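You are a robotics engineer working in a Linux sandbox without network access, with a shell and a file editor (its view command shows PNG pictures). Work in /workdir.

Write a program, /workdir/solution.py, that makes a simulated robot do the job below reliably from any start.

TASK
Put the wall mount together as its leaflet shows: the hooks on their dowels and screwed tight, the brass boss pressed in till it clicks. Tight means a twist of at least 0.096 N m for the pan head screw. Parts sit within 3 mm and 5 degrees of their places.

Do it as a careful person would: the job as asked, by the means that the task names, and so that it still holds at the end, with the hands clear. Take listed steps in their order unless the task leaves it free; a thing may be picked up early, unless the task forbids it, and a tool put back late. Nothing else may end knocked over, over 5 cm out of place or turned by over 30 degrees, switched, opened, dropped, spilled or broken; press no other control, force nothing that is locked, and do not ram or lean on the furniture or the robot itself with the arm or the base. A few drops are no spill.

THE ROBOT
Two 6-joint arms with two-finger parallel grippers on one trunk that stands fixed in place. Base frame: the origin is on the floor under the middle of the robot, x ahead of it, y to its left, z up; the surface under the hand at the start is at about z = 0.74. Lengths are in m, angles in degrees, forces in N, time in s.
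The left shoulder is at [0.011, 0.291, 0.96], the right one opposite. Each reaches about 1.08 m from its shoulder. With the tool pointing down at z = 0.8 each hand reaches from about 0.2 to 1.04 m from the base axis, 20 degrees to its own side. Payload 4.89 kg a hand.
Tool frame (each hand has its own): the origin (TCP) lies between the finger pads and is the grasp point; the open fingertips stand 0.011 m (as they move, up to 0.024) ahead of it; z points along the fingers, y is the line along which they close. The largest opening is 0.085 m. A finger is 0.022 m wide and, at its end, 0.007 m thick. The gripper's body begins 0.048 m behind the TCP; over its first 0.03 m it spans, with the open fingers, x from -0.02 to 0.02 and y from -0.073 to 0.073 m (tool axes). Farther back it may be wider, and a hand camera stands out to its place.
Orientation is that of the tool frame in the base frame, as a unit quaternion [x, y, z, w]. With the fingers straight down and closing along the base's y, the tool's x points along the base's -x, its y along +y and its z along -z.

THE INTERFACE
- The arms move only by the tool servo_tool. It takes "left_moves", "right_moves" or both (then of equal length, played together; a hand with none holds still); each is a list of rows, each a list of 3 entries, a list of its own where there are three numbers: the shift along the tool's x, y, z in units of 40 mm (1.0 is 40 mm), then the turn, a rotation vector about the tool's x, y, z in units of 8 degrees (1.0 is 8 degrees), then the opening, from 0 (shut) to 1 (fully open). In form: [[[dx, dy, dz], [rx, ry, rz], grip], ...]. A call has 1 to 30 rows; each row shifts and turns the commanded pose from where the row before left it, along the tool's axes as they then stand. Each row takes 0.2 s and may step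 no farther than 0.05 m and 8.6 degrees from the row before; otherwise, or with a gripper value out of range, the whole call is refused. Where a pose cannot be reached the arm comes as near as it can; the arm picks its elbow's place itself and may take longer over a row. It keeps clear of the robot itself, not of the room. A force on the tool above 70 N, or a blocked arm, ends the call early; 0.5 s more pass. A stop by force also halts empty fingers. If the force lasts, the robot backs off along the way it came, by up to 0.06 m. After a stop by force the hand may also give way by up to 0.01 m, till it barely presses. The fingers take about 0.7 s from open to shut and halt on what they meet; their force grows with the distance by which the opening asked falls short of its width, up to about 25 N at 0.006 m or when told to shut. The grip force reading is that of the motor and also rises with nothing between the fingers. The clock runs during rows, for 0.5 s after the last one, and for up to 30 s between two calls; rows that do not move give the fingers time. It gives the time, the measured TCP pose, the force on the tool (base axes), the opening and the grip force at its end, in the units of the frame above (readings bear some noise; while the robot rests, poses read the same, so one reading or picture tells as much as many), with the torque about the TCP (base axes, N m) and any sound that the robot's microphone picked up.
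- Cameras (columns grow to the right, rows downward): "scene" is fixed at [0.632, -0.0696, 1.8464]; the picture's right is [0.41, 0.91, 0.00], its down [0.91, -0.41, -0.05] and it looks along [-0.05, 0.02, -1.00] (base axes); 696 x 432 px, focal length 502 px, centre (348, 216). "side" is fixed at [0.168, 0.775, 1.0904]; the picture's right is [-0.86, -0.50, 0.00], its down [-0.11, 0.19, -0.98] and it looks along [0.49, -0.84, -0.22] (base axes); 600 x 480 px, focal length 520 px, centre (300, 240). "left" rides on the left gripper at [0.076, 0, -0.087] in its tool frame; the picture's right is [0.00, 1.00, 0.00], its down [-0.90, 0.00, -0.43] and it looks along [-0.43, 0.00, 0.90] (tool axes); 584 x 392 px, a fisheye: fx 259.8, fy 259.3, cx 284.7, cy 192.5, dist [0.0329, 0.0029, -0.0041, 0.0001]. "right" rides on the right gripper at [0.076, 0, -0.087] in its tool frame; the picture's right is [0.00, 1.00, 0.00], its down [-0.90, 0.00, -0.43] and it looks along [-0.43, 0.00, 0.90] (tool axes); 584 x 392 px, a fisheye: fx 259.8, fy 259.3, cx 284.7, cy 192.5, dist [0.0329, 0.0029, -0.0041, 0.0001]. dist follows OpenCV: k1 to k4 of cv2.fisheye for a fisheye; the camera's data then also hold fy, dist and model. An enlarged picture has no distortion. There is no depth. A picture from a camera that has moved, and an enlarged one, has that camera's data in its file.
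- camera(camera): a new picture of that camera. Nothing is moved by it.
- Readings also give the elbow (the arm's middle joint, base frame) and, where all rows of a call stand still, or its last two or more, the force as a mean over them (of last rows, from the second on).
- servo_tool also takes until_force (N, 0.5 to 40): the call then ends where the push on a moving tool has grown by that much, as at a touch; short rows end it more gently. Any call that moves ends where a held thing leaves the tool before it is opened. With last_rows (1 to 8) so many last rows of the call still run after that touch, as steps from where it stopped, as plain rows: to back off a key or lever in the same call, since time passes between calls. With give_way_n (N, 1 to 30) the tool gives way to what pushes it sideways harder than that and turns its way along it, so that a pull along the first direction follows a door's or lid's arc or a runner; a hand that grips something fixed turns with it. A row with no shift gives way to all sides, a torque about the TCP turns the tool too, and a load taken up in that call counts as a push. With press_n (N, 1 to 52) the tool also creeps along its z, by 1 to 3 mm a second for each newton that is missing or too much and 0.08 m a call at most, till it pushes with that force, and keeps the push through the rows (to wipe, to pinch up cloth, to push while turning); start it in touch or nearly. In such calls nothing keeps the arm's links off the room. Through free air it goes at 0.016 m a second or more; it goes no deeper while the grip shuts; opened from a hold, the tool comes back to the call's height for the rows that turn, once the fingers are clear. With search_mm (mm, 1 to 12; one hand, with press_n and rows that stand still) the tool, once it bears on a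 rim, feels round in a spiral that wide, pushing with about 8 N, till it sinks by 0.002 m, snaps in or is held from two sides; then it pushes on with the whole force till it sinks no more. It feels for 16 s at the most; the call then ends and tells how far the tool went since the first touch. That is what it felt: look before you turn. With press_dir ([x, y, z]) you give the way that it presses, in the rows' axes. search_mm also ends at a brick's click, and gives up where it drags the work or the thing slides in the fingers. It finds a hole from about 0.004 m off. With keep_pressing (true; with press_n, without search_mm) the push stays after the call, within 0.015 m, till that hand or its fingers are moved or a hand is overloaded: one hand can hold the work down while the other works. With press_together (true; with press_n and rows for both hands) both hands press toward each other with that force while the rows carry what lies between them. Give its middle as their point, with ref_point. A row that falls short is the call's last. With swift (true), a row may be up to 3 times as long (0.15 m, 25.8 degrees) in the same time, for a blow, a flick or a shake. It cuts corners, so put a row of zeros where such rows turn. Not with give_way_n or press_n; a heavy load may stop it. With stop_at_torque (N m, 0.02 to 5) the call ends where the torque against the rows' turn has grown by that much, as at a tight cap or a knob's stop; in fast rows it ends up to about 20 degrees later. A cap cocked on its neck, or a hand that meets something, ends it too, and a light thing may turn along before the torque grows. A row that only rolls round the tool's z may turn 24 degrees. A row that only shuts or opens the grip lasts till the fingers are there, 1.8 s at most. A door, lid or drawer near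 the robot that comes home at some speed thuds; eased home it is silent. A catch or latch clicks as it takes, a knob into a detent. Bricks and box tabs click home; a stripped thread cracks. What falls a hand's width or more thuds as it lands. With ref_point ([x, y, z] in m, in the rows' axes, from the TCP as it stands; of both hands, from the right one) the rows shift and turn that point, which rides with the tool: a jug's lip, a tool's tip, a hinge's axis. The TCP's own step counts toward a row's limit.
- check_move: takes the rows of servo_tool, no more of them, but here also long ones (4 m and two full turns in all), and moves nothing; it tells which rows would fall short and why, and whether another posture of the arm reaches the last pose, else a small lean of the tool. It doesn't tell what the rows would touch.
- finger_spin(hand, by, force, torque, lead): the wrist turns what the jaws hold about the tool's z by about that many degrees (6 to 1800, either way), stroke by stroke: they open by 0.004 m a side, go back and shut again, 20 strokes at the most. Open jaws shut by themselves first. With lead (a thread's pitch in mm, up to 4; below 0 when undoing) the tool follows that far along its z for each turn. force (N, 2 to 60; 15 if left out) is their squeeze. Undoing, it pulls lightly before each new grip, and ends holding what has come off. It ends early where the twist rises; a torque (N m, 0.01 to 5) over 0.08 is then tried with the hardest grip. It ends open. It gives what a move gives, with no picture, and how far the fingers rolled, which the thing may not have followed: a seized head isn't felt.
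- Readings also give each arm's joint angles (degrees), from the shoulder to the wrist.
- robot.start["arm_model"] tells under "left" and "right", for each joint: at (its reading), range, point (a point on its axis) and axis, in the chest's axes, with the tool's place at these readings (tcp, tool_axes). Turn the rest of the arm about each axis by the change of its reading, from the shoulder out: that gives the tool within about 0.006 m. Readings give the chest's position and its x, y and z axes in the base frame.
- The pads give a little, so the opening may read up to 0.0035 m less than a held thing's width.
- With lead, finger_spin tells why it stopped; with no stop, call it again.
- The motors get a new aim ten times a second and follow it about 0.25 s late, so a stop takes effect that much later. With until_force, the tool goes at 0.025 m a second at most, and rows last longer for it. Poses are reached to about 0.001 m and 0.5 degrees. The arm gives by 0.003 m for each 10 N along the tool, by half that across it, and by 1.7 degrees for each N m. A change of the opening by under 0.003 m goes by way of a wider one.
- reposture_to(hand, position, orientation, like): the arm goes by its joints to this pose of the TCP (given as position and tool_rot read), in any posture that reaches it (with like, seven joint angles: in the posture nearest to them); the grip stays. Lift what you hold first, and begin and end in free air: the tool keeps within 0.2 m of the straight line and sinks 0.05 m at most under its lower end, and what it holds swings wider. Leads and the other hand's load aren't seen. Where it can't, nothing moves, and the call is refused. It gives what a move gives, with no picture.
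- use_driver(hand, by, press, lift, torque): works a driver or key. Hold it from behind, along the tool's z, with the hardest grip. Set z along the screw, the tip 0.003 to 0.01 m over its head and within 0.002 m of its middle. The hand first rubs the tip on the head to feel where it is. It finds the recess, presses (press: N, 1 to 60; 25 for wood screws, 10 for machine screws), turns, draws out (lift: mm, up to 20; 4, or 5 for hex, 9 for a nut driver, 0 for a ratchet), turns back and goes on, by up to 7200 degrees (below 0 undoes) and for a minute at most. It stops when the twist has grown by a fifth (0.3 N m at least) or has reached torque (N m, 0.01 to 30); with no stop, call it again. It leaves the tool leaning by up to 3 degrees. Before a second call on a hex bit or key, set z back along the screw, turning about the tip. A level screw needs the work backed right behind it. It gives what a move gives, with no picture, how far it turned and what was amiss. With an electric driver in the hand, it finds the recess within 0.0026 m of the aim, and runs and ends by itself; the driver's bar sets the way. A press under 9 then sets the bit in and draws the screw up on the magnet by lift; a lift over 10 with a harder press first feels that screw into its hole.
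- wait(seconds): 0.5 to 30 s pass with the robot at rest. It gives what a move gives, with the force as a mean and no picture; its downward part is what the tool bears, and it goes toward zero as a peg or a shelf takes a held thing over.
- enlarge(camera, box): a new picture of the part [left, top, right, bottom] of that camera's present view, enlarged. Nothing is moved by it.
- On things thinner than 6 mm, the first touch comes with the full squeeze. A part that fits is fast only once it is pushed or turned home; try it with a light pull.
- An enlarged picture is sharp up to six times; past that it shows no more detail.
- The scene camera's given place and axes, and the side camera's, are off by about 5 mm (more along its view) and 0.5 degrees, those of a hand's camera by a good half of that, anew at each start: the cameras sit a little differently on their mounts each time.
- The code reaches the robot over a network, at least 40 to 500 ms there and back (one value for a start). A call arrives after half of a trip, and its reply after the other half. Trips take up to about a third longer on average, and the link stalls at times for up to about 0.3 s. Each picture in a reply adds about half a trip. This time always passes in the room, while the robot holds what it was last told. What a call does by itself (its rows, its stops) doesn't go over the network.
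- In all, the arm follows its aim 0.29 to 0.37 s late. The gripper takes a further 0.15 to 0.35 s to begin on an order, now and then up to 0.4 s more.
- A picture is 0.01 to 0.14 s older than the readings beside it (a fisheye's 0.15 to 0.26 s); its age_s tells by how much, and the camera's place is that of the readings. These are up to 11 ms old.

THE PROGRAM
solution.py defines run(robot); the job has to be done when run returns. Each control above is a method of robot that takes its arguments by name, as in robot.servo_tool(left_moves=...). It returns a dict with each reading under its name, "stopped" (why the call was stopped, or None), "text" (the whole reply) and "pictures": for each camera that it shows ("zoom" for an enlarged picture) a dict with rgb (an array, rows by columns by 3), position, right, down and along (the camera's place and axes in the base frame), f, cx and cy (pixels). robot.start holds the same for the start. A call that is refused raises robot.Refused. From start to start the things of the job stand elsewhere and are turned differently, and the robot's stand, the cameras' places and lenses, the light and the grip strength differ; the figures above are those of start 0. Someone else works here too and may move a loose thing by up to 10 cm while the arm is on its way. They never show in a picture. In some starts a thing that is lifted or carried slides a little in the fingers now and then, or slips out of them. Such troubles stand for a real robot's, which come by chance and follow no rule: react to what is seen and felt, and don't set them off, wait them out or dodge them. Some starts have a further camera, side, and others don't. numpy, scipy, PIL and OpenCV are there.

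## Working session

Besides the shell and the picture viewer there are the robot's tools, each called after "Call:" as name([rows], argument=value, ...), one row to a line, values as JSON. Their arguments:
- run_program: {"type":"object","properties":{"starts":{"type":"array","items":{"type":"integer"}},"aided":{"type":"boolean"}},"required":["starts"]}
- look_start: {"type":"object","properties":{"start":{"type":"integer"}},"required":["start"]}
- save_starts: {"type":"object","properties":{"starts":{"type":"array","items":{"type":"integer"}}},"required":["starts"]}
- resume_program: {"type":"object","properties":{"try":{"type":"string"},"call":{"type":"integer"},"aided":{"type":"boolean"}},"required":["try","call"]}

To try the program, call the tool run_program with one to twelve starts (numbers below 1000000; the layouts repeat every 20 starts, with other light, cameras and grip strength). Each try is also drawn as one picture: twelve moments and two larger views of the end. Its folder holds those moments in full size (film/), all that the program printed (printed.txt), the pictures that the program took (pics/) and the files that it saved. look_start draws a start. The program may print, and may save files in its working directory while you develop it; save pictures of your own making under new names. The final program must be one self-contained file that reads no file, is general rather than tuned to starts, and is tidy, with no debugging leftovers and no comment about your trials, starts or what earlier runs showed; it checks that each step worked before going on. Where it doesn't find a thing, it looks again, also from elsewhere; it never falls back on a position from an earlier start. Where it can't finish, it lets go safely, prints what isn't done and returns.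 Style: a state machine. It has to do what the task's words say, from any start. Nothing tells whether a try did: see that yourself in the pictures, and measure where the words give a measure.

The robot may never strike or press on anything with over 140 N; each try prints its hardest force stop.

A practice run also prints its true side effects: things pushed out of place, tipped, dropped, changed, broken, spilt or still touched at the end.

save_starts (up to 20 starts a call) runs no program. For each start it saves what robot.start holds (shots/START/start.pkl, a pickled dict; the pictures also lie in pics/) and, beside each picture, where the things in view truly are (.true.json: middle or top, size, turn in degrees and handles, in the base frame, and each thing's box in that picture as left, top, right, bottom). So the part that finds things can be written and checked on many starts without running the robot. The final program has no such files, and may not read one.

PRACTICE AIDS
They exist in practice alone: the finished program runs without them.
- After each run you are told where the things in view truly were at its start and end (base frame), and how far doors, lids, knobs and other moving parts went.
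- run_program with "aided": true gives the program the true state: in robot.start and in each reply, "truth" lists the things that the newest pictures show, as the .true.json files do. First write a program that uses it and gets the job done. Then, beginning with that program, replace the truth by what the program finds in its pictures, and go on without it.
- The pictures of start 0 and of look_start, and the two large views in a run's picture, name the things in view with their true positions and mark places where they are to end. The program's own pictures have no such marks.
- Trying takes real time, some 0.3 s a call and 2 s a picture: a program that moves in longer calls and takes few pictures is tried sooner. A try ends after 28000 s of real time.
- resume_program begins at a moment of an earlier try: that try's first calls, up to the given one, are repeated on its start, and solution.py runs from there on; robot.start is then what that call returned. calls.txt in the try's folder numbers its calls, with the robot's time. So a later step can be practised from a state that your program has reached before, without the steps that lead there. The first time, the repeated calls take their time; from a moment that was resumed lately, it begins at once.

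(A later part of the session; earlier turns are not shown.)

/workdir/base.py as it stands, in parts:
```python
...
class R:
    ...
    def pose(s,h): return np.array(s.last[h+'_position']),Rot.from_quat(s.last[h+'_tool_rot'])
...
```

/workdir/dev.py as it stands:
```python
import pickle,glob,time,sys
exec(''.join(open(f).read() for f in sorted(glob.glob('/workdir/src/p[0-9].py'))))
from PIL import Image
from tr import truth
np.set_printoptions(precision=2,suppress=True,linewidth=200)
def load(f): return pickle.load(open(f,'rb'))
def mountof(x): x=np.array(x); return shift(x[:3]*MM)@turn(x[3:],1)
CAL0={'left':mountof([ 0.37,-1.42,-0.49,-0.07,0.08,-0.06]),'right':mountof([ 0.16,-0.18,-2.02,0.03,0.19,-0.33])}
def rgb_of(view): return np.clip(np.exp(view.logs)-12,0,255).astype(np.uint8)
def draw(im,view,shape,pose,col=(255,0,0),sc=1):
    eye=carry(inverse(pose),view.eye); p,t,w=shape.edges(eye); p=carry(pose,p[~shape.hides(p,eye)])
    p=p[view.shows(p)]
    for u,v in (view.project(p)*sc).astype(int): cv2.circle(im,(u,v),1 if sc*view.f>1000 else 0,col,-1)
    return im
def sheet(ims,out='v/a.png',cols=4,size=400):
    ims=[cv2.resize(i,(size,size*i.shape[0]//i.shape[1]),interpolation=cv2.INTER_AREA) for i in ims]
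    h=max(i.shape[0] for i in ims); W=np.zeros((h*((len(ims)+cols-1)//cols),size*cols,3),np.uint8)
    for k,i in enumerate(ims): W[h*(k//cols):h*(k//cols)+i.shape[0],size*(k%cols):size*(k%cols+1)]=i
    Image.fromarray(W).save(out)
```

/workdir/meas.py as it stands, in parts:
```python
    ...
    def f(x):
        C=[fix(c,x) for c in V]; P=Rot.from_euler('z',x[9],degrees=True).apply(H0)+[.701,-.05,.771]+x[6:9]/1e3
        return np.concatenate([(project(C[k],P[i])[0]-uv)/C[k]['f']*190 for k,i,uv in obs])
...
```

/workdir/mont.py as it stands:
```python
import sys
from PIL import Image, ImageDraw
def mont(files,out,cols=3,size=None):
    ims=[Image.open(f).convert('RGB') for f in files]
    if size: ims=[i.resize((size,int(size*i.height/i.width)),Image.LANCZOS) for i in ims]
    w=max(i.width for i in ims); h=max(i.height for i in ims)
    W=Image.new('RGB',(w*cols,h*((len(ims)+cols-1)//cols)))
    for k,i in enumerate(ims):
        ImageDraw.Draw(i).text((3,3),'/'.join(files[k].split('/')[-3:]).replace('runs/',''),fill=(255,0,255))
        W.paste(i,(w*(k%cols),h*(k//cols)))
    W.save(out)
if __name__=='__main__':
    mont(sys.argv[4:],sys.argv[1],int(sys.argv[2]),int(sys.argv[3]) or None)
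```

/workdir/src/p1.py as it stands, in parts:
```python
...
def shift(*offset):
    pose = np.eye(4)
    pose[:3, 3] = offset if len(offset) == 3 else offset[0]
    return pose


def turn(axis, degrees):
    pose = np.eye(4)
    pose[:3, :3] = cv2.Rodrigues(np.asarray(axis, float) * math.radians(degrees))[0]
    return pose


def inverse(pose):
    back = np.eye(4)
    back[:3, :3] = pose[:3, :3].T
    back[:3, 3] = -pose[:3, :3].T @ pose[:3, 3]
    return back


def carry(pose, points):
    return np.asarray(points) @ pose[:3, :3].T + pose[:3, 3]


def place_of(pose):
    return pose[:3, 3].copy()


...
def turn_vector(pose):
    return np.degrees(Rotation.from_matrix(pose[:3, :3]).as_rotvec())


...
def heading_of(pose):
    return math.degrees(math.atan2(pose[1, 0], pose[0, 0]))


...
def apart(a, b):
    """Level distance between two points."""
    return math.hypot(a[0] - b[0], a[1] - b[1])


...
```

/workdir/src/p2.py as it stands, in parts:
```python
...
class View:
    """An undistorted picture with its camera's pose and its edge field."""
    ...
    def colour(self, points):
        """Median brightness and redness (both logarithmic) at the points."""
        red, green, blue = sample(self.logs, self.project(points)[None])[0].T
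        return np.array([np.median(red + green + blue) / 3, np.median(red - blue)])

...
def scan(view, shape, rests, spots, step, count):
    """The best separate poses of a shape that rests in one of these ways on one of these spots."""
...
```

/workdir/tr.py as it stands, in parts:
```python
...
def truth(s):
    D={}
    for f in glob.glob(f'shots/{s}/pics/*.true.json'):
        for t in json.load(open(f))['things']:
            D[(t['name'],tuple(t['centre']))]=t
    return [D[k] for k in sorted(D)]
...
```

View /workdir/start0/pics/000_scene.png

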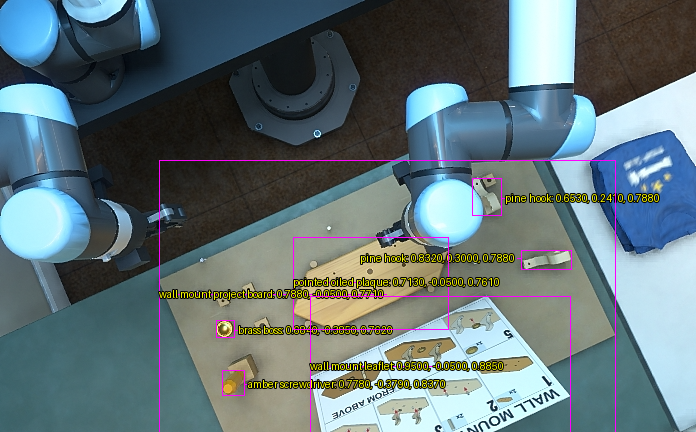

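```bash
cd /workdir; cat tr.py; cat e8.py; cat e7.py; ls runs/009_start0 runs/008_start0 runs/007_start0 runs/006_start0; python3 -c "
import pickle
s=pickle.load(open('shots/0/start.pkl','rb'))
print(s.keys()); print(s['arm_model']); print(s['text'])
"
```

```text
import json,glob,pickle,numpy as np
def truth(s):
    D={}
    for f in glob.glob(f'shots/{s}/pics/*.true.json'):
        for t in json.load(open(f))['things']:
            D[(t['name'],tuple(t['centre']))]=t
    return [D[k] for k in sorted(D)]
if __name__=='__main__':
  for s in range(20):
    T=truth(s); d=pickle.load(open(f'shots/{s}/start.pkl','rb'))
    g=lambda n:[t for t in T if n in t['name']]
    P=g('plaque')[0]; c=np.array(P['centre'])
    rel=lambda n:' '.join('(%d,%d%s%s)'%(round((t['centre'][0]-c[0])*1000),round((t['centre'][1]-c[1])*1000),(';%d'%t['yaw'] if n=='hook' else ''),('' if abs(t['foot_top_z'][0]-.752)<.001 else ' z%.3f'%t['foot_top_z'][0])) for t in g(n))
    print(s,'P',c[:2],P['yaw'],P['size'][0],'dow',rel('dowel'),'hook',rel('hook'),'scr',rel('head screw'),'boss',rel('boss'),'drv',rel('driver'),'L',np.round(d['left_position'],2),'R',np.round(d['right_position'],2),len(d['pictures']))
def both(r,T):
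    rows={}; 
    N=1
    for h,(p,q) in T.items():
        p0,q0=r.pose(h); N=max(N,int(np.ceil(max(np.linalg.norm(p-p0)/.048,np.degrees((q0.inv()*q).magnitude())/8.4))))
    for h,(p,q) in T.items():
        p0,q0=r.pose(h); rv=(q0.inv()*q).as_rotvec()
        rows[h+'_moves']=[[list((q0*Rot.from_rotvec(rv*i/N)).inv().apply((p-p0)/N)/.04),list(np.degrees(rv)/N/8),r.grip[h]] for i in range(N)]+[[[0,0,0],[0,0,0],r.grip[h]]]
    o=r.upd(r.r.servo_tool(**rows)); print(o['stopped'],[(r.pose(h)[0]-T[h][0]).round(4) for h in T])
def run(robot):
    r=R(robot); A=np.array
    P=A([t['centre'] for t in robot.start['truth'] if 'plaque' in t['name']][0])
    first=abs(robot.start['left_position'][0]-.6448)<.002 and abs(robot.start['left_position'][1]-.052)<.002
    q=Rot.from_euler('y',-20,degrees=True)*DOWN
    both(r,{'left':(A([P[0]-.15,P[1]+.33,1.076]),q),'right':(A([P[0]-.15,P[1]-.33,1.076]),q)})
    r.pic('scene','scene')
    box=[185,13,385,213]
    r.zoom('left',box,'t0'); r.zoom('right',box,'t3')
    both(r,{'left':(A([P[0]-.15,P[1]+.1,1.076]),q)}); r.zoom('left',box,'t1')
    both(r,{'left':(A([P[0]-.15,P[1]+.33,1.076]),q),'right':(A([P[0]-.15,P[1]-.1,1.076]),q)}); r.zoom('right',box,'t2')
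    if first:
        both(r,{'left':(A([.6,.15,1.0]),DOWN),'right':(A([.6,-.3,1.05]),Rot.from_euler('x',64,degrees=True)*yawed(90))})
        r.look('right',A([.6,.15,1.08]),.34,'g0')
        both(r,{'left':(A([.6,.15,1.0]),yawed(90))})
        for k,g in enumerate((1.,.55,.3,0.)):
            r.still('left',1,g); r.look('right',A([.6,.15,1.06]),.24,f'g{k+1}'); pickle.dump({a:b for a,b in r.last.items() if a not in('pictures','truth')},open(f'gl{k+1}.pkl','wb'))
def run(robot):
    r=R(robot); h='right'; r.upd(robot.wait(seconds=.5))
    D=[.778,-.379]; S=np.array([.673,-.124,.798])
    r.go(h,[.673,-.124,1.0],DOWN,grip=.6); r.go(h,[*D,1.0],DOWN); r.fine(h,[*D,.95],DOWN); r.look(h,np.array([*D,.87]),.16,'a0')
    r.fine(h,[*D,.895],DOWN); r.still(h,1,0.); r.show(h,'shut')
    r.go(h,[*D,1.0],step=.015); r.show(h,'up'); o=r.look(h,np.array([*D,.9]),.14,'a1'); print(tru(o,'driver'))
    r.go(h,[*S[:2],1.0],DOWN); r.fine(h,[*S[:2],.946],DOWN)
    o=r.look(h,S,.05,'a2'); o=r.look('left',S,.07,'a3'); print(tru(o,'driver'),tru(o,'screw'))
    for k in range(4):
        r.upd(robot.use_driver(hand=h,by=7200,press=10,lift=4,torque=.2)); r.show(h,'drive'); print(r.last['stopped'],[k for k in r.last if not k.startswith(('left','right'))])
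        o=r.look('left',S,.07,f'b{k}'); print(tru(o,'driver'),tru(o,'screw'),tru(o,'hook'),tru(o,'plaque'))
runs/006_start0:
b0.pkl
b0.png
b1.pkl
b1.png
b2.pkl
b2.png
c_left0.pkl
c_left0.png
c_left1.pkl
c_left1.png
c_left2.pkl
c_left2.png
c_left3.pkl
c_left3.png
c_left4.pkl
c_left4.png
c_left5.pkl
c_left5.png
c_right0.pkl
c_right0.png
c_right1.pkl
c_right1.png
c_right2.pkl
c_right2.png
c_right3.pkl
c_right3.png
c_right4.pkl
c_right4.png
c_right5.pkl
c_right5.png
calls.txt
d0.pkl
d0.png
d1.pkl
d1.png
d2.pkl
d2.png
film.png
h0.pkl
h0.png
h1.pkl
h1.png
h2.pkl
h2.png
h3.pkl
h3.png
h4.pkl
h4.png
printed.txt
s0.pkl
s0.png
s1.pkl
s1.png
s2.pkl
s2.png
solution.py

runs/007_start0:
a00.pkl
a00.png
a01.pkl
a01.png
a02.pkl
a02.png
a03.pkl
a03.png
a10.pkl
a10.png
a11.pkl
a11.png
a12.pkl
a12.png
a13.pkl
a13.png
b00.pkl
b00.png
b01.pkl
b01.png
b02.pkl
b02.png
b03.pkl
b03.png
b04.pkl
b04.png
b05.pkl
b05.png
b10.pkl
b10.png
b11.pkl
b11.png
b12.pkl
b12.png
b13.pkl
b13.png
b14.pkl
b14.png
b15.pkl
b15.png
calls.txt
film.png
printed.txt
solution.py

runs/008_start0:
a0.pkl
a0.png
a1.pkl
a1.png
a2.pkl
a2.png
a3.pkl
a3.png
b0.pkl
b0.png
b1.pkl
b1.png
b2.pkl
b2.png
b3.pkl
b3.png
calls.txt
film.png
printed.txt
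solution.py

runs/009_start0:
calls.txt
film.png
g0.pkl
g0.png
g1.pkl
g1.png
g2.pkl
g2.png
g3.pkl
g3.png
g4.pkl
g4.png
gl1.pkl
gl2.pkl
gl3.pkl
gl4.pkl
printed.txt
scene.pkl
scene.png
solution.py
t0.pkl
t0.png
t1.pkl
t1.png
t2.pkl
t2.png
t3.pkl
t3.png
dict_keys(['stopped', 'text', 'time_s', 'left_position', 'left_tool_rot', 'left_wrist_force', 'left_ft_torque', 'left_grip_width', 'left_finger_force', 'left_joint angles', 'left_elbow', 'right_position', 'right_tool_rot', 'right_wrist_force', 'right_ft_torque', 'right_grip_width', 'right_finger_force', 'right_joint angles', 'right_elbow', 'chest position', 'chest axes', 'pictures', 'arm_model'])
{'left': {'at': [21.0, 27.75, 0.0, 76.58, 104.34, 89.98, 20.99], 'range': [[-170.0, 170.0], [-95.0, 112.0], [0.0, 0.0], [2.0, 164.0], [-66.0, 273.0], [-170.0, 170.0], [-175.0, 175.0]], 'point': [[0.06, 0.42, 0.0], [0.0106, 0.2912, 0.0], [0.0106, 0.2912, 0.0], [0.2422, 0.3426, 0.3761], [0.5968, 0.2065, 0.2791], [0.5513, 0.0879, 0.2791], [0.6447, 0.052, 0.1791]], 'axis': [[0.0, 0.0, -1.0], [0.3583, 0.9336, 0.0], [0.0, 0.0, 0.0], [0.3583, 0.9336, 0.0], [-0.3583, -0.9336, 0.0], [0.9336, -0.3583, 0.0002], [-0.0001, 0.0003, 1.0]], 'slides': [False, False, False, False, False, False, False], 'tcp': [0.6447, 0.052, 0.0371], 'tool_axes': [[-1.0, 0.0, -0.0001], [0.0, 1.0, -0.0003], [0.0001, -0.0003, -1.0]]}, 'right': {'at': [-8.55, -10.58, 0.0, 111.77, 101.19, 90.0, -8.54], 'range': [[-170.0, 170.0], [-95.0, 112.0], [0.0, 0.0], [2.0, 164.0], [-66.0, 273.0], [-170.0, 170.0], [-175.0, 175.0]], 'point': [[0.06, -0.42, 0.0], [0.0805, -0.2835, 0.0], [0.0805, -0.2835, 0.0], [-0.0161, -0.4015, 0.4178], [0.3642, -0.4586, 0.3417], [0.383, -0.333, 0.3417], [0.4819, -0.3479, 0.2417]], 'axis': [[0.0, 0.0, 1.0], [0.1486, 0.9889, 0.0], [0.0, 0.0, 0.0], [0.1486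, 0.9889, 0.0], [-0.1486, -0.9889, 0.0], [-0.9889, 0.1486, 0.0], [0.0, 0.0, -1.0]], 'slides': [False, False, False, False, False, False, False], 'tcp': [0.4819, -0.3479, 0.0997], 'tool_axes': [[-1.0, 0.0, 0.0], [0.0, 1.0, 0.0], [0.0, 0.0, -1.0]]}}
time_s: 0.0
left_position: [0.6448, 0.0521, 0.997]
left_tool_rot: [0.0, 1.0, 0.0, 0.0]
left_wrist_force: [0.2, -0.4, 0.2]
left_ft_torque: [0.0, -0.02, 0.0]
left_grip_width: 0.0852
left_finger_force: 0.2
left_joint angles: [21.0, 27.7, 0.0, 76.6, 104.3, 90.0, 21.0]
left_elbow: [0.2415, 0.3421, 1.3355]
right_position: [0.4818, -0.3478, 1.0597]
right_tool_rot: [0.0, 1.0, 0.0, 0.0]
right_wrist_force: [-0.4, -0.5, 0.2]
right_ft_torque: [0.04, -0.02, 0.04]
right_grip_width: 0.0853
right_finger_force: 0.0
right_joint angles: [-8.5, -10.6, 0.0, 111.8, 101.2, 90.0, -8.5]
right_elbow: [-0.0132, -0.4012, 1.3761]
chest position: [-0.0001, -0.0001, 0.96]
chest axes: [[1.0, 0.0, 0.0], [0.0, 1.0, 0.0], [0.0, 0.0, 1.0]]
```

```bash
cd /workdir; python3 mont.py v/a.png 4 440 runs/009_start3/t[0-3].png runs/009_start4/t[0-3].png runs/009_start5/t[0-3].png; python3 tr.py; python3 -c "
import pickle
for s in range(20):
  d=pickle.load(open(f'shots/{s}/start.pkl','rb')); print(d['chest position'],d['chest axes'],d['arm_model']['left']['point'][0],end=' | ')
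"
```

```text
0 P [ 0.713 -0.05 ] -90.0 0.374 dow (-133,-42) (62,212) hook (-60,291;-91) (119,350;-7) scr (-183,-318) (-122,-351) boss (-29,-335) drv (65,-329) L [0.64 0.05 1.  ] R [ 0.48 -0.35  1.06] 4
1 P [ 0.713 -0.1  ] -90.0 0.374 dow (-170,292) (109,221) hook (-176,143;-55) (7,284;-115) scr (-115,-13) (72,-213) boss (-183,-100) drv (65,-329) L [0.58 0.23 1.06] R [ 0.58 -0.34  1.1 ] 4
2 P [ 0.763 -0.05 ] -90.0 0.374 dow (-164,169) (-109,378) hook (-114,176;-150) (48,414;8) scr (-136,-273) (-91,-38) boss (-21,-314) drv (65,-329) L [0.65 0.27 1.08] R [ 0.67 -0.31  1.  ] 4
3 P [0.663 0.05 ] -90.0 0.374 dow (-161,140) (123,237) hook (-136,369;59) (62,232;-88) scr (-51,-313) (32,-267) boss (-114,-168) drv (65,-329) L [0.62 0.37 1.08] R [ 0.54 -0.14  1.07] 4
4 P [ 0.463 -0.05 ] -90.0 0.374 dow (-95,201) (-66,399) hook (-103,298;-106) (118,277;30) scr (-143,-52) (49,-285) boss (-104,31) drv (65,-329) L [0.56 0.26 1.06] R [ 0.52 -0.21  1.04] 4
5 P [ 0.713 -0.1  ] -90.0 0.374 dow (-41,253) (9,436 z0.740) hook (-108,224;25) (147,275;83) scr (-174,-21) (-25,-308) boss (-151,-363) drv (65,-329) L [0.68 0.22 1.04] R [ 0.58 -0.32  1.  ] 4
6 P [ 0.763 -0.15 ] -90.0 0.374 dow (-160,324) (-158,378) hook (-153,221;-16) (-115,94;-10) scr (-156,-120) (-110,-323) boss (-109,-65) drv (65,-329) L [0.54 0.14 1.09] R [ 0.57 -0.25  1.01] 4
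7 P [ 0.713 -0.1  ] -90.0 0.374 dow (-101,388) (103,385) hook (-120,249;-12) (79,241;-115) scr (-119,-68) (-107,-388) boss (89,-237) drv (65,-329) L [0.63 0.2  1.03] R [ 0.64 -0.27  1.07] 4
8 P [ 0.763 -0.05 ] -90.0 0.374 dow (-139,114) (-115,369) hook (-181,-23;-166) (129,317;-1) scr (-123,-314) (60,-228) boss (-55,-314) drv (65,-331) L [0.52 0.22 1.09] R [ 0.67 -0.34  1.01] 4
9 P [ 0.763 -0.1  ] -90.0 0.374 dow (-169,170) (-122,268) hook (113,289;169) (114,369;110) scr (-88,-17) (-58,-254) boss (-119,-76) drv (65,-329) L [0.52 0.21 1.04] R [ 0.62 -0.25  1.  ] 4
10 P [0.763 0.05 ] -90.0 0.374 dow (-181,149) (-149,372) hook (-97,404;-82) (81,368;115) scr (-163,-202) (83,-220) boss (-144,-355) drv (65,-329) L [0.55 0.25 1.03] R [ 0.52 -0.2   1.1 ] 4
11 P [ 0.763 -0.1  ] -90.0 0.374 dow (-161,309) (13,264) hook (-140,139;3) (107,288;79) scr (-43,-350) (-7,-326) boss (-135,-271) drv (65,-329) L [0.55 0.12 1.06] R [ 0.67 -0.41  1.03] 4
12 P [ 0.663 -0.05 ] -90.0 0.374 dow (-96,230) (76,378) hook (-128,280;-85) (72,238;-89) scr (-132,-244) (-96,-407) boss (-110,-73) drv (65,-329) L [0.62 0.27 1.04] R [ 0.64 -0.23  1.08] 4
13 P [ 0.763 -0.05 ] -90.0 0.374 dow (-132,180) (-72,283) hook (-146,50;-177) (138,283;68) scr (-91,-8) (64,-212) boss (41,-260) drv (65,-329) L [0.52 0.2  1.09] R [ 0.69 -0.28  1.01] 4
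14 P [0.563 0.05 ] -90.0 0.374 dow (-101,92) (119,330) hook (-152,232;26) (-36,250;37) scr (-67,-363) (-55,-221) boss (-119,-152) drv (65,-329) L [0.69 0.41 1.01] R [ 0.51 -0.24  1.08] 4
15 P [0.763 0.   ] -90.0 0.374 dow (-162,-45) (12,357) hook (-136,183;-24) (94,386;-19) scr (-115,-366) (-107,-214) boss (-22,-372) drv (65,-329) L [0.54 0.13 1.1 ] R [ 0.66 -0.38  1.01] 4
16 P [0.713 0.   ] -90.0 0.374 dow (-116,99) (4,419) hook (27,292;159) (76,381;-124) scr (-180,-259) (-179,-94) boss (-131,52) drv (65,-329) L [0.5  0.33 1.03] R [ 0.54 -0.15  1.08] 4
17 P [0.763 0.05 ] -90.0 0.374 dow (-120,314) (-58,296) hook (-133,44;-119) (108,407;-145) scr (-99,-102) (-34,-392) boss (-93,-375) drv (65,-329) L [0.6  0.25 1.03] R [ 0.6  -0.25  1.05] 4
18 P [0.763 0.   ] -90.0 0.374 dow (-162,293) (-37,400) hook (22,278;116) (72,333;93) scr (-142,-169) (-25,-395) boss (-170,34) drv (65,-329) L [0.55 0.33 1.04] R [ 0.54 -0.14  1.07] 4
19 P [0.713 0.   ] -90.0 0.374 dow (20,209) (137,261) hook (-149,388;136) (-124,118;-46) scr (-139,-69) (62,-277) boss (-35,-275) drv (65,-329) L [0.58 0.29 1.1 ] R [ 0.65 -0.21  1.01] 4
[-0.0001, -0.0001, 0.96] [[1.0, 0.0, 0.0], [0.0, 1.0, 0.0], [0.0, 0.0, 1.0]] [0.06, 0.42, 0.0] | [-0.0, 0.0001, 0.9598] [[1.0, -0.0002, 0.0], [0.0002, 1.0, 0.0], [0.0, 0.0, 1.0]] [0.06, 0.42, 0.0] | [-0.0002, -0.0001, 0.96] [[1.0, -0.0002, 0.0], [0.0002, 1.0, 0.0], [0.0, 0.0, 1.0]] [0.06, 0.42, 0.0] | [-0.0001, -0.0001, 0.96] [[1.0, -0.0002, 0.0], [0.0002, 1.0, 0.0], [0.0, 0.0, 1.0]] [0.06, 0.42, 0.0] | [0.0002, -0.0001, 0.9604] [[1.0, -0.0002, 0.0], [0.0002, 1.0, 0.0], [0.0, 0.0, 1.0]] [0.06, 0.42, 0.0] | [0.0001, -0.0, 0.9601] [[1.0, -0.0002, 0.0], [0.0002, 1.0, 0.0], [0.0, 0.0, 1.0]] [0.06, 0.42, 0.0] | [-0.0001, -0.0, 0.9601] [[1.0, -0.0002, 0.0], [0.0002, 1.0, 0.0],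 [0.0, 0.0, 1.0]] [0.06, 0.42, 0.0] | [0.0001, -0.0001, 0.9598] [[1.0, -0.0002, 0.0], [0.0002, 1.0, 0.0], [0.0, 0.0, 1.0]] [0.06, 0.42, 0.0] | [0.0, -0.0001, 0.96] [[1.0, -0.0002, 0.0], [0.0002, 1.0, 0.0], [0.0, 0.0, 1.0]] [0.06, 0.42, 0.0] | [0.0003, -0.0001, 0.9601] [[1.0, -0.0002, 0.0], [0.0002, 1.0, 0.0], [0.0, 0.0, 1.0]] [0.06, 0.42, 0.0] | [-0.0001, -0.0, 0.9602] [[1.0, -0.0002, 0.0], [0.0002, 1.0, 0.0], [0.0, 0.0, 1.0]] [0.06, 0.42, 0.0] | [-0.0001, 0.0, 0.9599] [[1.0, -0.0002, 0.0], [0.0002, 1.0, 0.0], [0.0, 0.0, 1.0]] [0.06, 0.42, 0.0] | [-0.0001, -0.0, 0.9599] [[1.0, -0.0002, 0.0], [0.0002, 1.0, 0.0], [0.0, 0.0, 1.0]] [0.06, 0.42, 0.0] | [-0.0, 0.0001, 0.9601] [[1.0, -0.0002, 0.0], [0.0002, 1.0, 0.0], [0.0, 0.0, 1.0]] [0.06, 0.42, 0.0] | [0.0002, -0.0001, 0.96] [[1.0, -0.0002, 0.0], [0.0002, 1.0, 0.0], [0.0, 0.0, 1.0]] [0.06, 0.42, 0.0] | [0.0001, 0.0001, 0.96] [[1.0, -0.0002, 0.0], [0.0002, 1.0, 0.0], [0.0, 0.0, 1.0]] [0.06, 0.42, 0.0] | [-0.0, 0.0, 0.9601] [[1.0, -0.0002, 0.0], [0.0002, 1.0, 0.0], [0.0, 0.0, 1.0]] [0.06, 0.42, 0.0] | [0.0001, -0.0002, 0.96] [[1.0, -0.0002, 0.0], [0.0002, 1.0, 0.0], [0.0, 0.0, 1.0]] [0.06, 0.42, 0.0] | [0.0, 0.0001, 0.9601] [[1.0, -0.0002, 0.0], [0.0002, 1.0, 0.0], [0.0, 0.0, 1.0]] [0.06, 0.42, 0.0] | [-0.0, 0.0, 0.96] [[1.0, -0.0002, 0.0], [0.0002, 1.0, 0.0], [0.0, 0.0, 1.0]] [0.06, 0.42, 0.0] | 
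```

View /workdir/v/a.png

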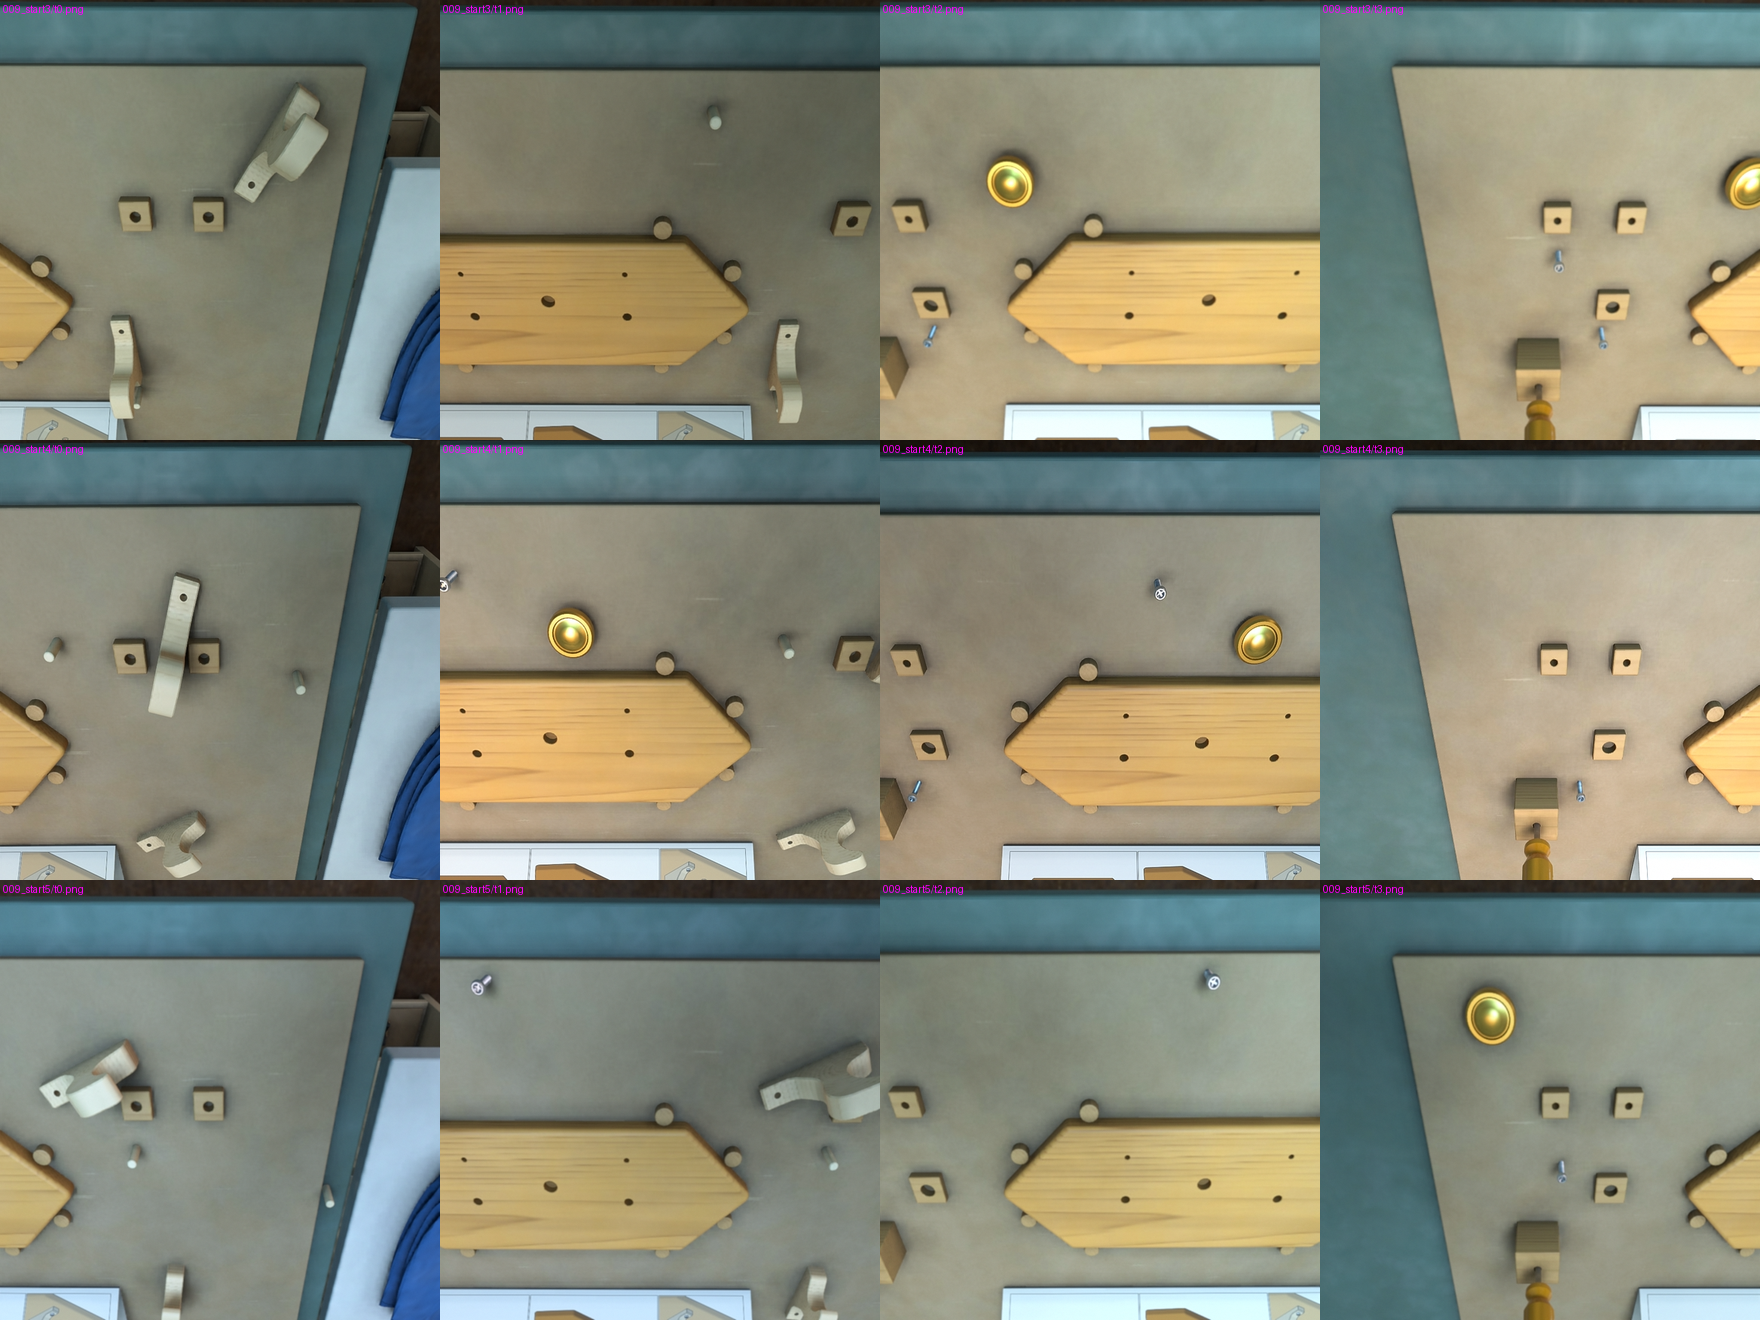

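```bash
cd /workdir; cat > t2.py <<'E'
from dev import *
def grid(x0,x1,y0,y1,z,step):
    return np.array([(x,y,z) for x in np.arange(x0,x1,step) for y in np.arange(y0,y1,step)])
for s in range(20):
    d=load(f'shots/{s}/start.pkl'); T=truth(s); P=[t for t in T if 'plaque' in t['name']][0]['centre']
    t=time.time(); v=View(d['pictures']['scene'])
    c=scan(v,PLAQUE,[turn(Z,a) for a in (-8,-4,0,4,8)],grid(.35,.9,-.3,.25,.7705,.008),.008,4)
    F=[fit(v,PLAQUE,p,[8,8,0,0,0,4],6*MM) for p in c]
    print(s,round(time.time()-t,2),[((place_of(f.pose)[:2]-P[:2]).round(3).tolist(),round(heading_of(f.pose),1),round(f.score,2)) for f in F])
E
python3 t2.py
```

```text
0 0.77 [([0.008, -0.003], 0.1, 0.69), ([-0.134, 0.028], 2.0, 0.22), ([-0.244, -0.051], 0.7, 0.24), ([-0.243, -0.193], -0.0, 0.23)]
1 0.63 [([0.005, 0.013], 0.4, 0.6), ([-0.253, -0.016], 0.1, 0.2), ([-0.253, -0.093], 0.0, 0.19), ([-0.292, 0.223], 0.2, 0.2)]
2 0.68 [([0.01, -0.004], 0.6, 0.62), ([-0.249, -0.099], 0.3, 0.19), ([0.012, -0.148], 0.8, 0.19), ([-0.149, 0.164], 3.1, 0.18)]
3 0.71 [([0.003, 0.007], 0.5, 0.73), ([0.213, 0.059], -6.0, 0.17), ([0.209, -0.017], -1.4, 0.24), ([-0.285, 0.032], -2.5, 0.15)]
4 0.6 [([-0.005, 0.009], -0.7, 0.71), ([0.201, -0.105], -0.5, 0.21), ([0.202, 0.03], -0.3, 0.27), ([0.256, 0.138], 6.4, 0.13)]
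5 0.77 [([-0.003, -0.005], -0.0, 0.73), ([-0.254, -0.143], 0.1, 0.22), ([-0.254, 0.113], 0.1, 0.22), ([-0.254, 0.3], 0.2, 0.24)]
6 0.79 [([0.0, 0.001], 0.1, 0.75), ([-0.283, 0.13], -0.1, 0.22), ([-0.253, 0.223], -0.2, 0.26), ([-0.298, 0.05], -7.9, 0.18)]
7 0.82 [([0.001, -0.004], -0.0, 0.72), ([-0.251, 0.265], 0.2, 0.25), ([-0.251, 0.181], 0.0, 0.27), ([-0.138, 0.02], 0.2, 0.27)]
8 0.82 [([-0.009, -0.003], 0.7, 0.7), ([-0.3, 0.209], 0.8, 0.24), ([-0.296, -0.13], 0.6, 0.22), ([-0.267, 0.255], 1.1, 0.23)]
9 0.83 [([0.008, -0.007], 0.0, 0.69), ([0.002, -0.151], -3.6, 0.21), ([-0.247, 0.152], -0.2, 0.22), ([-0.281, -0.064], -0.2, 0.22)]
10 0.78 [([0.004, -0.007], 0.1, 0.74), ([-0.249, 0.108], 0.3, 0.24), ([-0.249, 0.009], 0.2, 0.22), ([-0.249, -0.106], -0.1, 0.23)]
11 0.78 [([-0.004, 0.003], -0.6, 0.74), ([-0.132, 0.175], -6.4, 0.16), ([-0.262, -0.093], -0.4, 0.21), ([-0.261, 0.05], -0.4, 0.2)]
12 0.77 [([0.006, 0.0], 0.1, 0.72), ([0.216, 0.032], 0.2, 0.35), ([0.216, -0.051], 0.1, 0.26), ([0.216, 0.126], -0.1, 0.27)]
13 0.89 [([0.009, 0.005], 0.1, 0.65), ([-0.249, 0.128], 0.5, 0.22), ([-0.132, 0.02], 8.9, 0.17), ([-0.247, -0.008], 0.5, 0.21)]
14 0.76 [([-0.003, 0.012], -0.1, 0.75), ([0.205, 0.041], -0.3, 0.24), ([0.318, -0.055], -3.8, 0.11), ([0.318, 0.057], 5.7, 0.14)]
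15 0.79 [([-0.006, 0.007], -0.3, 0.7), ([-0.262, -0.116], 0.0, 0.22), ([-0.105, 0.209], 1.7, 0.15), ([-0.15, -0.036], 8.0, 0.17)]
16 0.81 [([-0.016, 0.005], 0.3, 0.69), ([-0.006, -0.138], 6.5, 0.21), ([-0.272, -0.083], 0.4, 0.23), ([0.125, 0.035], 0.6, 0.18)]
17 0.68 [([0.01, 0.005], -0.0, 0.72), ([-0.269, -0.038], -0.2, 0.29), ([-0.241, -0.252], 1.4, 0.2), ([-0.27, -0.324], 0.0, 0.24)]
18 0.6 [([-0.013, 0.013], 0.2, 0.71), ([-0.267, 0.167], -0.0, 0.24), ([-0.389, -0.042], 2.2, 0.2), ([-0.267, 0.248], 0.3, 0.21)]
19 0.6 [([-0.004, 0.002], -0.1, 0.76), ([-0.005, -0.142], -0.6, 0.27), ([-0.259, -0.148], -0.0, 0.2), ([-0.292, -0.043], -0.1, 0.21)]
```

```bash
cd /workdir; cat > t3.py <<'E'
from dev import *
def grid(x0,x1,y0,y1,z,step):
    return np.stack(np.meshgrid(np.arange(x0,x1,step),np.arange(y0,y1,step),[z]),-1).reshape(-1,3)
for s in (0,3,4,5,7,11):
  T=truth(s); P=[t for t in T if 'plaque' in t['name']][0]['centre']
  for k in range(4):
    v=View(load(f'runs/009_start{s}/t{k}.pkl'))
    for name,S,rests,step in (('dowel',DOWEL,[np.eye(4)],.002),('head screw',SCREW,[np.eye(4)],.002),('boss',BOSS,[np.eye(4)],.003),('hook',HOOK,[turn(Z,a)@shift(.0155,0,0) for a in range(0,360,10)],.005)):
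        t=time.time()
        c=scan(v,S,rests,grid(P[0]-.25,P[0]+.2,P[1]-.5,P[1]+.5,.752,step),step,8); t1=time.time()-t
        F=[fit(v,S,p,[3,3,0,0,0,6 if S is HOOK else 0],step) for p in c]
        tr=[np.array(t['centre']) for t in T if name in t['name'] and 'driver' not in t['name']]
        def tag(f): return '*' if min(apart(carry(f.pose,S.middle),c) for c in tr)<.012 else ''
        def col(f):
            return '(%.2f %.2f)'%tuple(v.colour(carry(f.pose,S.middle[None]+np.linspace(-.003,.003,5)[:,None]*Z)))
        print(s,k,name[:5],'%.1f %.1f'%(t1,time.time()-t-t1),' '.join('%s%.2f'%(tag(f),f.score) for f in F if f.seen>.6))
E
python3 t3.py
```

```text
0 0 dowel 0.2 0.1 *0.57 0.44 0.43 0.44 0.38 0.20 0.35 0.26
0 0 head  0.1 0.1 0.45 0.43 0.45 0.23 0.24 0.26 0.25 0.23
0 0 boss 0.1 0.2 0.29 0.21 0.29 0.28 0.25 0.19 0.29 0.25
0 0 hook 1.5 0.5 *0.76 0.42 *0.59 0.19 0.24 0.21 0.29 0.24
0 1 dowel 0.2 0.1 *0.73 *0.57 0.43 0.43 0.37 0.42 0.49 0.41
0 1 head  0.1 0.1 0.47 0.42 0.37 0.34 0.18 0.31 0.30 0.23
0 1 boss 0.1 0.2 0.26 0.23 0.29 0.32 0.24 0.30 0.25 0.24
0 1 hook 1.5 0.5 0.15 0.15 0.17 0.20 0.18 0.13 0.12
0 2 dowel 0.2 0.1 *0.65 0.46 0.50 0.39 0.45 0.42 0.43 0.34
0 2 head  0.1 0.1 0.45 0.35 0.30 0.17 0.30 0.28 0.32 0.30
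0 2 boss 0.1 0.2 0.29 0.19 0.25 0.19 0.32 0.23 0.14 0.17
0 2 hook 1.6 0.5 0.25 0.15 0.23 0.16 0.22 0.19 0.13 0.21
0 3 dowel 0.2 0.1 0.60 0.54 0.37 0.48 0.40 0.50 0.41 0.34
0 3 head  0.1 0.1 *0.63 *0.54 0.30 0.35 0.32 0.52 0.32 0.34
0 3 boss 0.1 0.2 *0.85 *0.49 0.24 0.28 0.24 0.24 0.21 0.26
0 3 hook 1.3 0.4 0.33 0.21 0.25 0.27 0.25 0.24 0.17 0.23
3 0 dowel 0.1 0.1 *0.52 0.44 0.40 0.45 0.44 0.38 0.33 0.18
3 0 head  0.1 0.1 0.40 0.46 0.22 0.43 0.32 0.24 0.23 0.20
3 0 boss 0.1 0.2 0.26 0.27 0.21 0.28 0.16 0.20 0.31 0.21
3 0 hook 1.3 0.5 *0.70 *0.64 0.33 0.42 0.30 0.29 0.28 0.17
3 1 dowel 0.2 0.1 *0.69 0.42 0.35 0.37 0.42 *0.27 0.36 0.43
3 1 head  0.1 0.2 0.47 0.38 0.33 0.34 0.33 0.32 0.31 0.17
3 1 boss 0.1 0.3 0.20 0.32 0.22 0.29 0.19 0.32 0.20 0.17
3 1 hook 2.6 0.6 *0.75 0.34 0.28 0.14 0.34 0.21 0.25 0.38
3 2 dowel 0.4 0.2 0.42 0.23 0.44 0.41 0.44 0.37 0.36 0.42
3 2 head  0.3 0.2 *0.48 0.35 0.33 0.34 0.32 0.18 0.22 0.28
3 2 boss 0.2 0.4 *0.70 0.25 0.28 0.24 0.22 *0.26 0.14 0.21
3 2 hook 2.5 0.9 0.17 0.14 0.27 0.20 0.21 0.20 0.15 0.26
3 3 dowel 0.3 0.2 0.42 0.30 0.34 0.41 0.40 0.40 0.40 0.39
3 3 head  0.2 0.2 *0.55 *0.45 0.33 0.32 0.32 0.34 0.27 0.30
3 3 boss 0.2 0.4 0.24 *0.62 0.25 0.19 0.23 0.28 0.19 0.21
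3 3 hook 3.0 0.8 0.22 0.26 0.26 0.16 0.24 0.21 0.19 0.34
4 0 dowel 0.5 0.3 *0.69 *0.64 0.42 0.42 0.42 0.38 0.41 0.38
4 0 head  0.3 0.2 0.40 0.39 0.46 0.45 0.23 0.22 0.26 0.25
4 0 boss 0.2 0.4 0.36 0.21 0.25 0.28 0.25 0.23 0.23 0.20
4 0 hook 2.5 0.9 *0.62 *0.82 0.51 0.38 0.35 0.34 0.25 0.23
4 1 dowel 0.4 0.2 *0.63 0.40 0.42 0.38 0.42 0.38 0.35 0.31
4 1 head  0.3 0.3 0.42 0.37 *0.60 0.37 0.18 0.34 0.32 *0.24
4 1 boss 0.2 0.4 *0.82 0.32 0.28 0.23 0.30 0.25 0.25 0.28
4 1 hook 2.7 0.8 *0.55 0.23 0.16 *0.29 0.28 0.36 0.18 0.17
4 2 dowel 0.4 0.3 0.53 0.44 0.29 0.41 0.48 0.39 0.42 0.55
4 2 head  0.4 0.4 *0.63 *0.45 0.35 0.31 0.21 0.31 0.29 0.30
4 2 boss 0.3 0.8 *0.63 0.25 0.30 0.23 0.26 0.16 0.18 *0.43
4 2 hook 4.8 0.7 0.38 0.37 0.24 0.30 0.20 0.13 0.15 0.21
4 3 dowel 0.3 0.2 0.29 0.44 0.38 0.48 0.60 0.23 0.33 0.41
4 3 head  0.2 0.2 *0.41 0.31 0.30 0.32 0.25 0.23 0.26 0.38
4 3 boss 0.2 0.4 0.24 0.26 0.24 0.31 0.25 0.24 0.28 0.23
4 3 hook 3.2 0.8 0.23 0.18 0.27 0.33 0.34 0.17 0.25 0.19
5 0 dowel 0.3 0.2 *0.66 *0.69 0.44 0.47 0.45 0.32 0.41 0.44
5 0 head  0.2 0.3 0.46 0.43 0.38 0.41 0.30 0.32 0.18 0.27
5 0 boss 0.2 0.4 0.24 0.23 0.18 0.27 0.24 0.19 0.30 0.17
5 0 hook 2.6 0.8 *0.66 *0.66 0.43 0.67 0.32 0.32 0.26 0.19
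5 1 dowel 0.3 0.2 0.52 *0.55 0.43 0.37 0.40 0.38 0.35 0.36
5 1 head  0.2 0.2 *0.60 0.38 0.33 0.32 0.29 *0.25 0.31 0.20
5 1 boss 0.2 0.4 0.25 0.28 0.31 0.27 0.25 0.17 0.22 0.19
5 1 hook 2.6 0.6 *0.61 *0.63 0.15 0.16 *0.13 0.27 0.17 0.20
5 2 dowel 0.3 0.2 0.51 0.38 0.40 0.39 0.46 0.37 0.32 0.28
5 2 head  0.2 0.2 *0.60 0.33 0.29 0.32 0.18 0.33 0.27 0.25
5 2 boss 0.2 0.4 0.27 0.21 0.24 0.30 0.23 0.22 0.23 0.17
5 2 hook 2.4 0.7 0.14 0.18 0.21 0.23 0.13 0.19 0.20 0.16
5 3 dowel 0.3 0.2 0.28 0.46 0.42 0.48 0.41 0.33 0.45 0.39
5 3 head  0.2 0.2 *0.36 0.32 0.38 0.37 0.28 0.27 0.22 0.35
5 3 boss 0.1 0.4 *0.72 0.28 0.20 0.19 0.20 0.18 0.41 0.20
5 3 hook 2.0 0.7 0.33 0.26 0.19 0.35 0.14 0.22 0.32 0.30
7 0 dowel 0.2 0.2 *0.62 *0.70 0.39 0.42 0.28 0.38 0.26 0.38
7 0 head  0.1 0.1 0.50 0.46 0.49 0.24 0.23 0.34 0.29 0.29
7 0 boss 0.1 0.3 0.28 0.21 0.31 0.19 0.27 0.28 0.21 0.20
7 0 hook 1.9 0.6 *0.68 *0.74 0.45 0.47 0.45 0.35 0.37 0.22
7 1 dowel 0.3 0.2 0.40 0.43 0.35 0.42 0.42 0.38 0.21 0.37
7 1 head  0.2 0.2 0.41 0.35 0.19 0.33 0.21 0.31 0.17 0.17
7 1 boss 0.1 0.3 0.23 0.19 0.19 0.33 0.28 0.26 0.20 0.21
7 1 hook 2.3 0.9 *0.67 *0.77 0.17 0.16 0.13 0.20 0.21 0.18
7 2 dowel 0.3 0.2 0.52 0.41 0.48 0.39 0.41 0.40 0.38 0.33
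7 2 head  0.2 0.2 *0.61 0.33 0.33 0.29 0.33 0.18 0.35 0.28
7 2 boss 0.2 0.4 *0.61 0.25 0.28 *0.33 0.17 0.22 *0.48 0.25
7 2 hook 1.9 0.5 0.13 0.17 0.18 0.22 0.18 0.17 0.19 0.18
7 3 dowel 0.2 0.1 0.51 0.41 0.48 0.42 0.36 0.29 0.34 0.44
7 3 head  0.1 0.1 *0.59 0.33 0.32 0.24 0.37 0.25 0.34 0.29
7 3 boss 0.1 0.2 *0.65 0.29 0.23 0.19 *0.51 0.18 0.29 *0.23
7 3 hook 1.3 0.4 0.30 0.31 0.33 0.23 0.34 0.32 0.24 0.29
11 0 dowel 0.2 0.1 *0.50 *0.66 0.45 0.44 0.31 0.28 0.30 0.36
11 0 head  0.1 0.1 0.52 0.51 0.41 0.44 0.15 0.34 0.21 0.36
11 0 boss 0.1 0.3 0.28 0.26 0.26 0.22 0.27 0.19 0.17 0.21
11 0 hook 1.3 0.4 *0.67 0.30 0.39 0.45 0.36 0.24 0.23 0.29
11 1 dowel 0.2 0.2 *0.53 0.37 0.43 0.39 0.33 0.36 0.27 0.33
11 1 head  0.1 0.1 0.42 0.33 0.37 0.30 0.32 0.15 0.21 0.17
11 1 boss 0.1 0.2 0.29 0.29 0.22 0.28 0.19 0.29 0.31 0.28
11 1 hook 1.5 0.5 *0.66 *0.63 0.14 0.16 0.13 0.20 0.17 0.14
11 2 dowel 0.2 0.2 0.44 0.38 0.44 0.42 0.44 0.35 0.47 0.46
11 2 head  0.2 0.1 0.35 0.31 0.22 0.30 0.34 0.29 0.27 0.40
11 2 boss 0.1 0.2 0.27 0.31 0.23 0.24 0.23 0.33 0.14 0.23
11 2 hook 1.4 0.4 0.19 0.31 0.20 0.30 0.21 0.13 0.28 0.18
11 3 dowel 0.1 0.1 0.35 0.34 0.39 0.33 0.40 0.39 0.37 0.47
11 3 head  0.1 0.2 *0.52 *0.50 0.44 0.28 0.34 0.27 0.28 0.19
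11 3 boss 0.1 0.3 *0.83 0.25 0.23 0.28 0.18 0.26 0.30 0.22
11 3 hook 1.4 0.6 0.25 0.33 0.23 0.25 0.27 0.28 0.25 0.32
```

```bash
cd /workdir; cat > t4.py <<'E'
from dev import *
ims=[]
L=[('006_start0/s%d'%k,'right',SCREW,shift(.591,-.401,.752)) for k in (0,1,2)]+[('006_start0/b%d'%k,'right',BOSS,shift(.684,-.385,.752)) for k in (0,1,2)]+[('006_start0/d%d'%k,'right',DRIVER,shift(.778,-.379,.752)) for k in (0,1,2)]
for n,h,S,P in L:
    v=View(load(f'runs/{n}.pkl'),CAL0[h])
    f=fit(v,S,P,[3,3,0,*([2,2] if S is DRIVER else [0,0]),0],2*MM,floor=.802 if S is DRIVER else None)
    print(n,(place_of(f.pose)-place_of(P))*1e3,turn_vector(f.pose@inverse(P)),round(f.score,2),round(f.seen,2),(v.eye-place_of(P))*1e3)
    ims.append(draw(load(f'runs/{n}.pkl')['rgb'].copy(),v,S,P if S is DRIVER else f.pose))
sheet(ims,size=584,cols=3)
E
python3 t4.py; python3 -c "
from tr import truth
for t in truth(0): print(t)"
```

```text
006_start0/s0 [ 0.04 -0.55  0.  ] [0. 0. 0.] 0.71 1.0 [-223.85    4.36  100.14]
006_start0/s1 [-0.47 -0.02  0.  ] [0. 0. 0.] 0.75 1.0 [-106.04    0.26  232.44]
006_start0/s2 [-0.26  0.16  0.  ] [0. 0. 0.] 0.79 1.0 [-130.06 -155.84  150.31]
006_start0/b0 [ 1.63 -0.37  0.  ] [0. 0. 0.] 0.75 1.0 [-226.56    1.26   92.61]
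006_start0/b1 [-0.31 -0.06  0.  ] [0. 0. 0.] 0.92 1.0 [-107.34   -0.23  227.34]
006_start0/b2 [-0.02  0.46  0.  ] [0. 0. 0.] 0.85 1.0 [-128.36 -154.15  147.19]
006_start0/d0 [11.05 -1.2   0.  ] [-0.79 -2.81  0.  ] 0.76 1.0 [-286.66    2.86  200.31]
006_start0/d1 [ 3.07 -0.33  0.  ] [-0.42 -1.59  0.  ] 0.77 1.0 [-129.54    0.26  368.74]
006_start0/d2 [4.79 6.11 0.  ] [ 1.95 -1.97  0.  ] 0.77 1.0 [-160.55 -191.85  269.4 ]
{'name': 'amber screwdriver', 'centre': [0.778, -0.379, 0.837], 'size': [0.028, 0.028, 0.17], 'yaw': -90.0, 'tilt': 1, 'foot_top_z': [0.752, 0.922], 'box': [-5, 222, 55, 290]}
{'name': 'beech dowel', 'centre': [0.58, -0.092, 0.767], 'size': [0.008, 0.008, 0.03], 'yaw': 28.0, 'tilt': 0, 'foot_top_z': [0.752, 0.782], 'box': [161, 88, 177, 97]}
{'name': 'beech dowel', 'centre': [0.775, 0.162, 0.767], 'size': [0.008, 0.008, 0.03], 'yaw': -18.0, 'tilt': 0, 'foot_top_z': [0.752, 0.782], 'box': [353, 219, 363, 234]}
{'name': 'brass boss', 'centre': [0.684, -0.385, 0.762], 'size': [0.036, 0.036, 0.02], 'yaw': -14.0, 'tilt': 0, 'foot_top_z': [0.752, 0.772], 'box': [33, 163, 49, 185]}
{'name': 'pan head screw', 'centre': [0.53, -0.368, 0.766], 'size': [0.009, 0.009, 0.028], 'yaw': 156.0, 'tilt': 0, 'foot_top_z': [0.752, 0.78], 'box': [19, 81, 35, 93]}
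{'name': 'pan head screw', 'centre': [0.591, -0.401, 0.766], 'size': [0.009, 0.009, 0.028], 'yaw': 75.0, 'tilt': 0, 'foot_top_z': [0.752, 0.78], 'box': [16, 122, 29, 131]}
{'name': 'pine hook', 'centre': [0.653, 0.241, 0.788], 'size': [0.019, 0.083, 0.072], 'yaw': -91.0, 'tilt': 0, 'foot_top_z': [0.752, 0.824], 'box': [404, 117, 447, 191]}
{'name': 'pine hook', 'centre': [0.832, 0.3, 0.788], 'size': [0.019, 0.083, 0.072], 'yaw': -7.0, 'tilt': 0, 'foot_top_z': [0.752, 0.824], 'box': [401, 237, 463, 284]}
{'name': 'pointed oiled plaque', 'centre': [0.713, -0.05, 0.761], 'size': [0.374, 0.134, 0.019], 'yaw': -90.0, 'tilt': 0, 'foot_top_z': [0.752, 0.771], 'box': [102, 137, 346, 230]}
{'name': 'wall mount leaflet', 'centre': [0.95, -0.05, 0.885], 'size': [0.42, 0.193, 0.265], 'yaw': -90.0, 'tilt': 0, 'foot_top_z': [0.752, 1.017], 'box': [68, 247, 366, 450]}
{'name': 'wall mount project board', 'centre': [0.788, -0.05, 0.771], 'size': [0.86, 0.52, 0.062], 'yaw': -90.0, 'tilt': 0, 'foot_top_z': [0.74, 0.802], 'box': [1, 74, 502, 300]}
```

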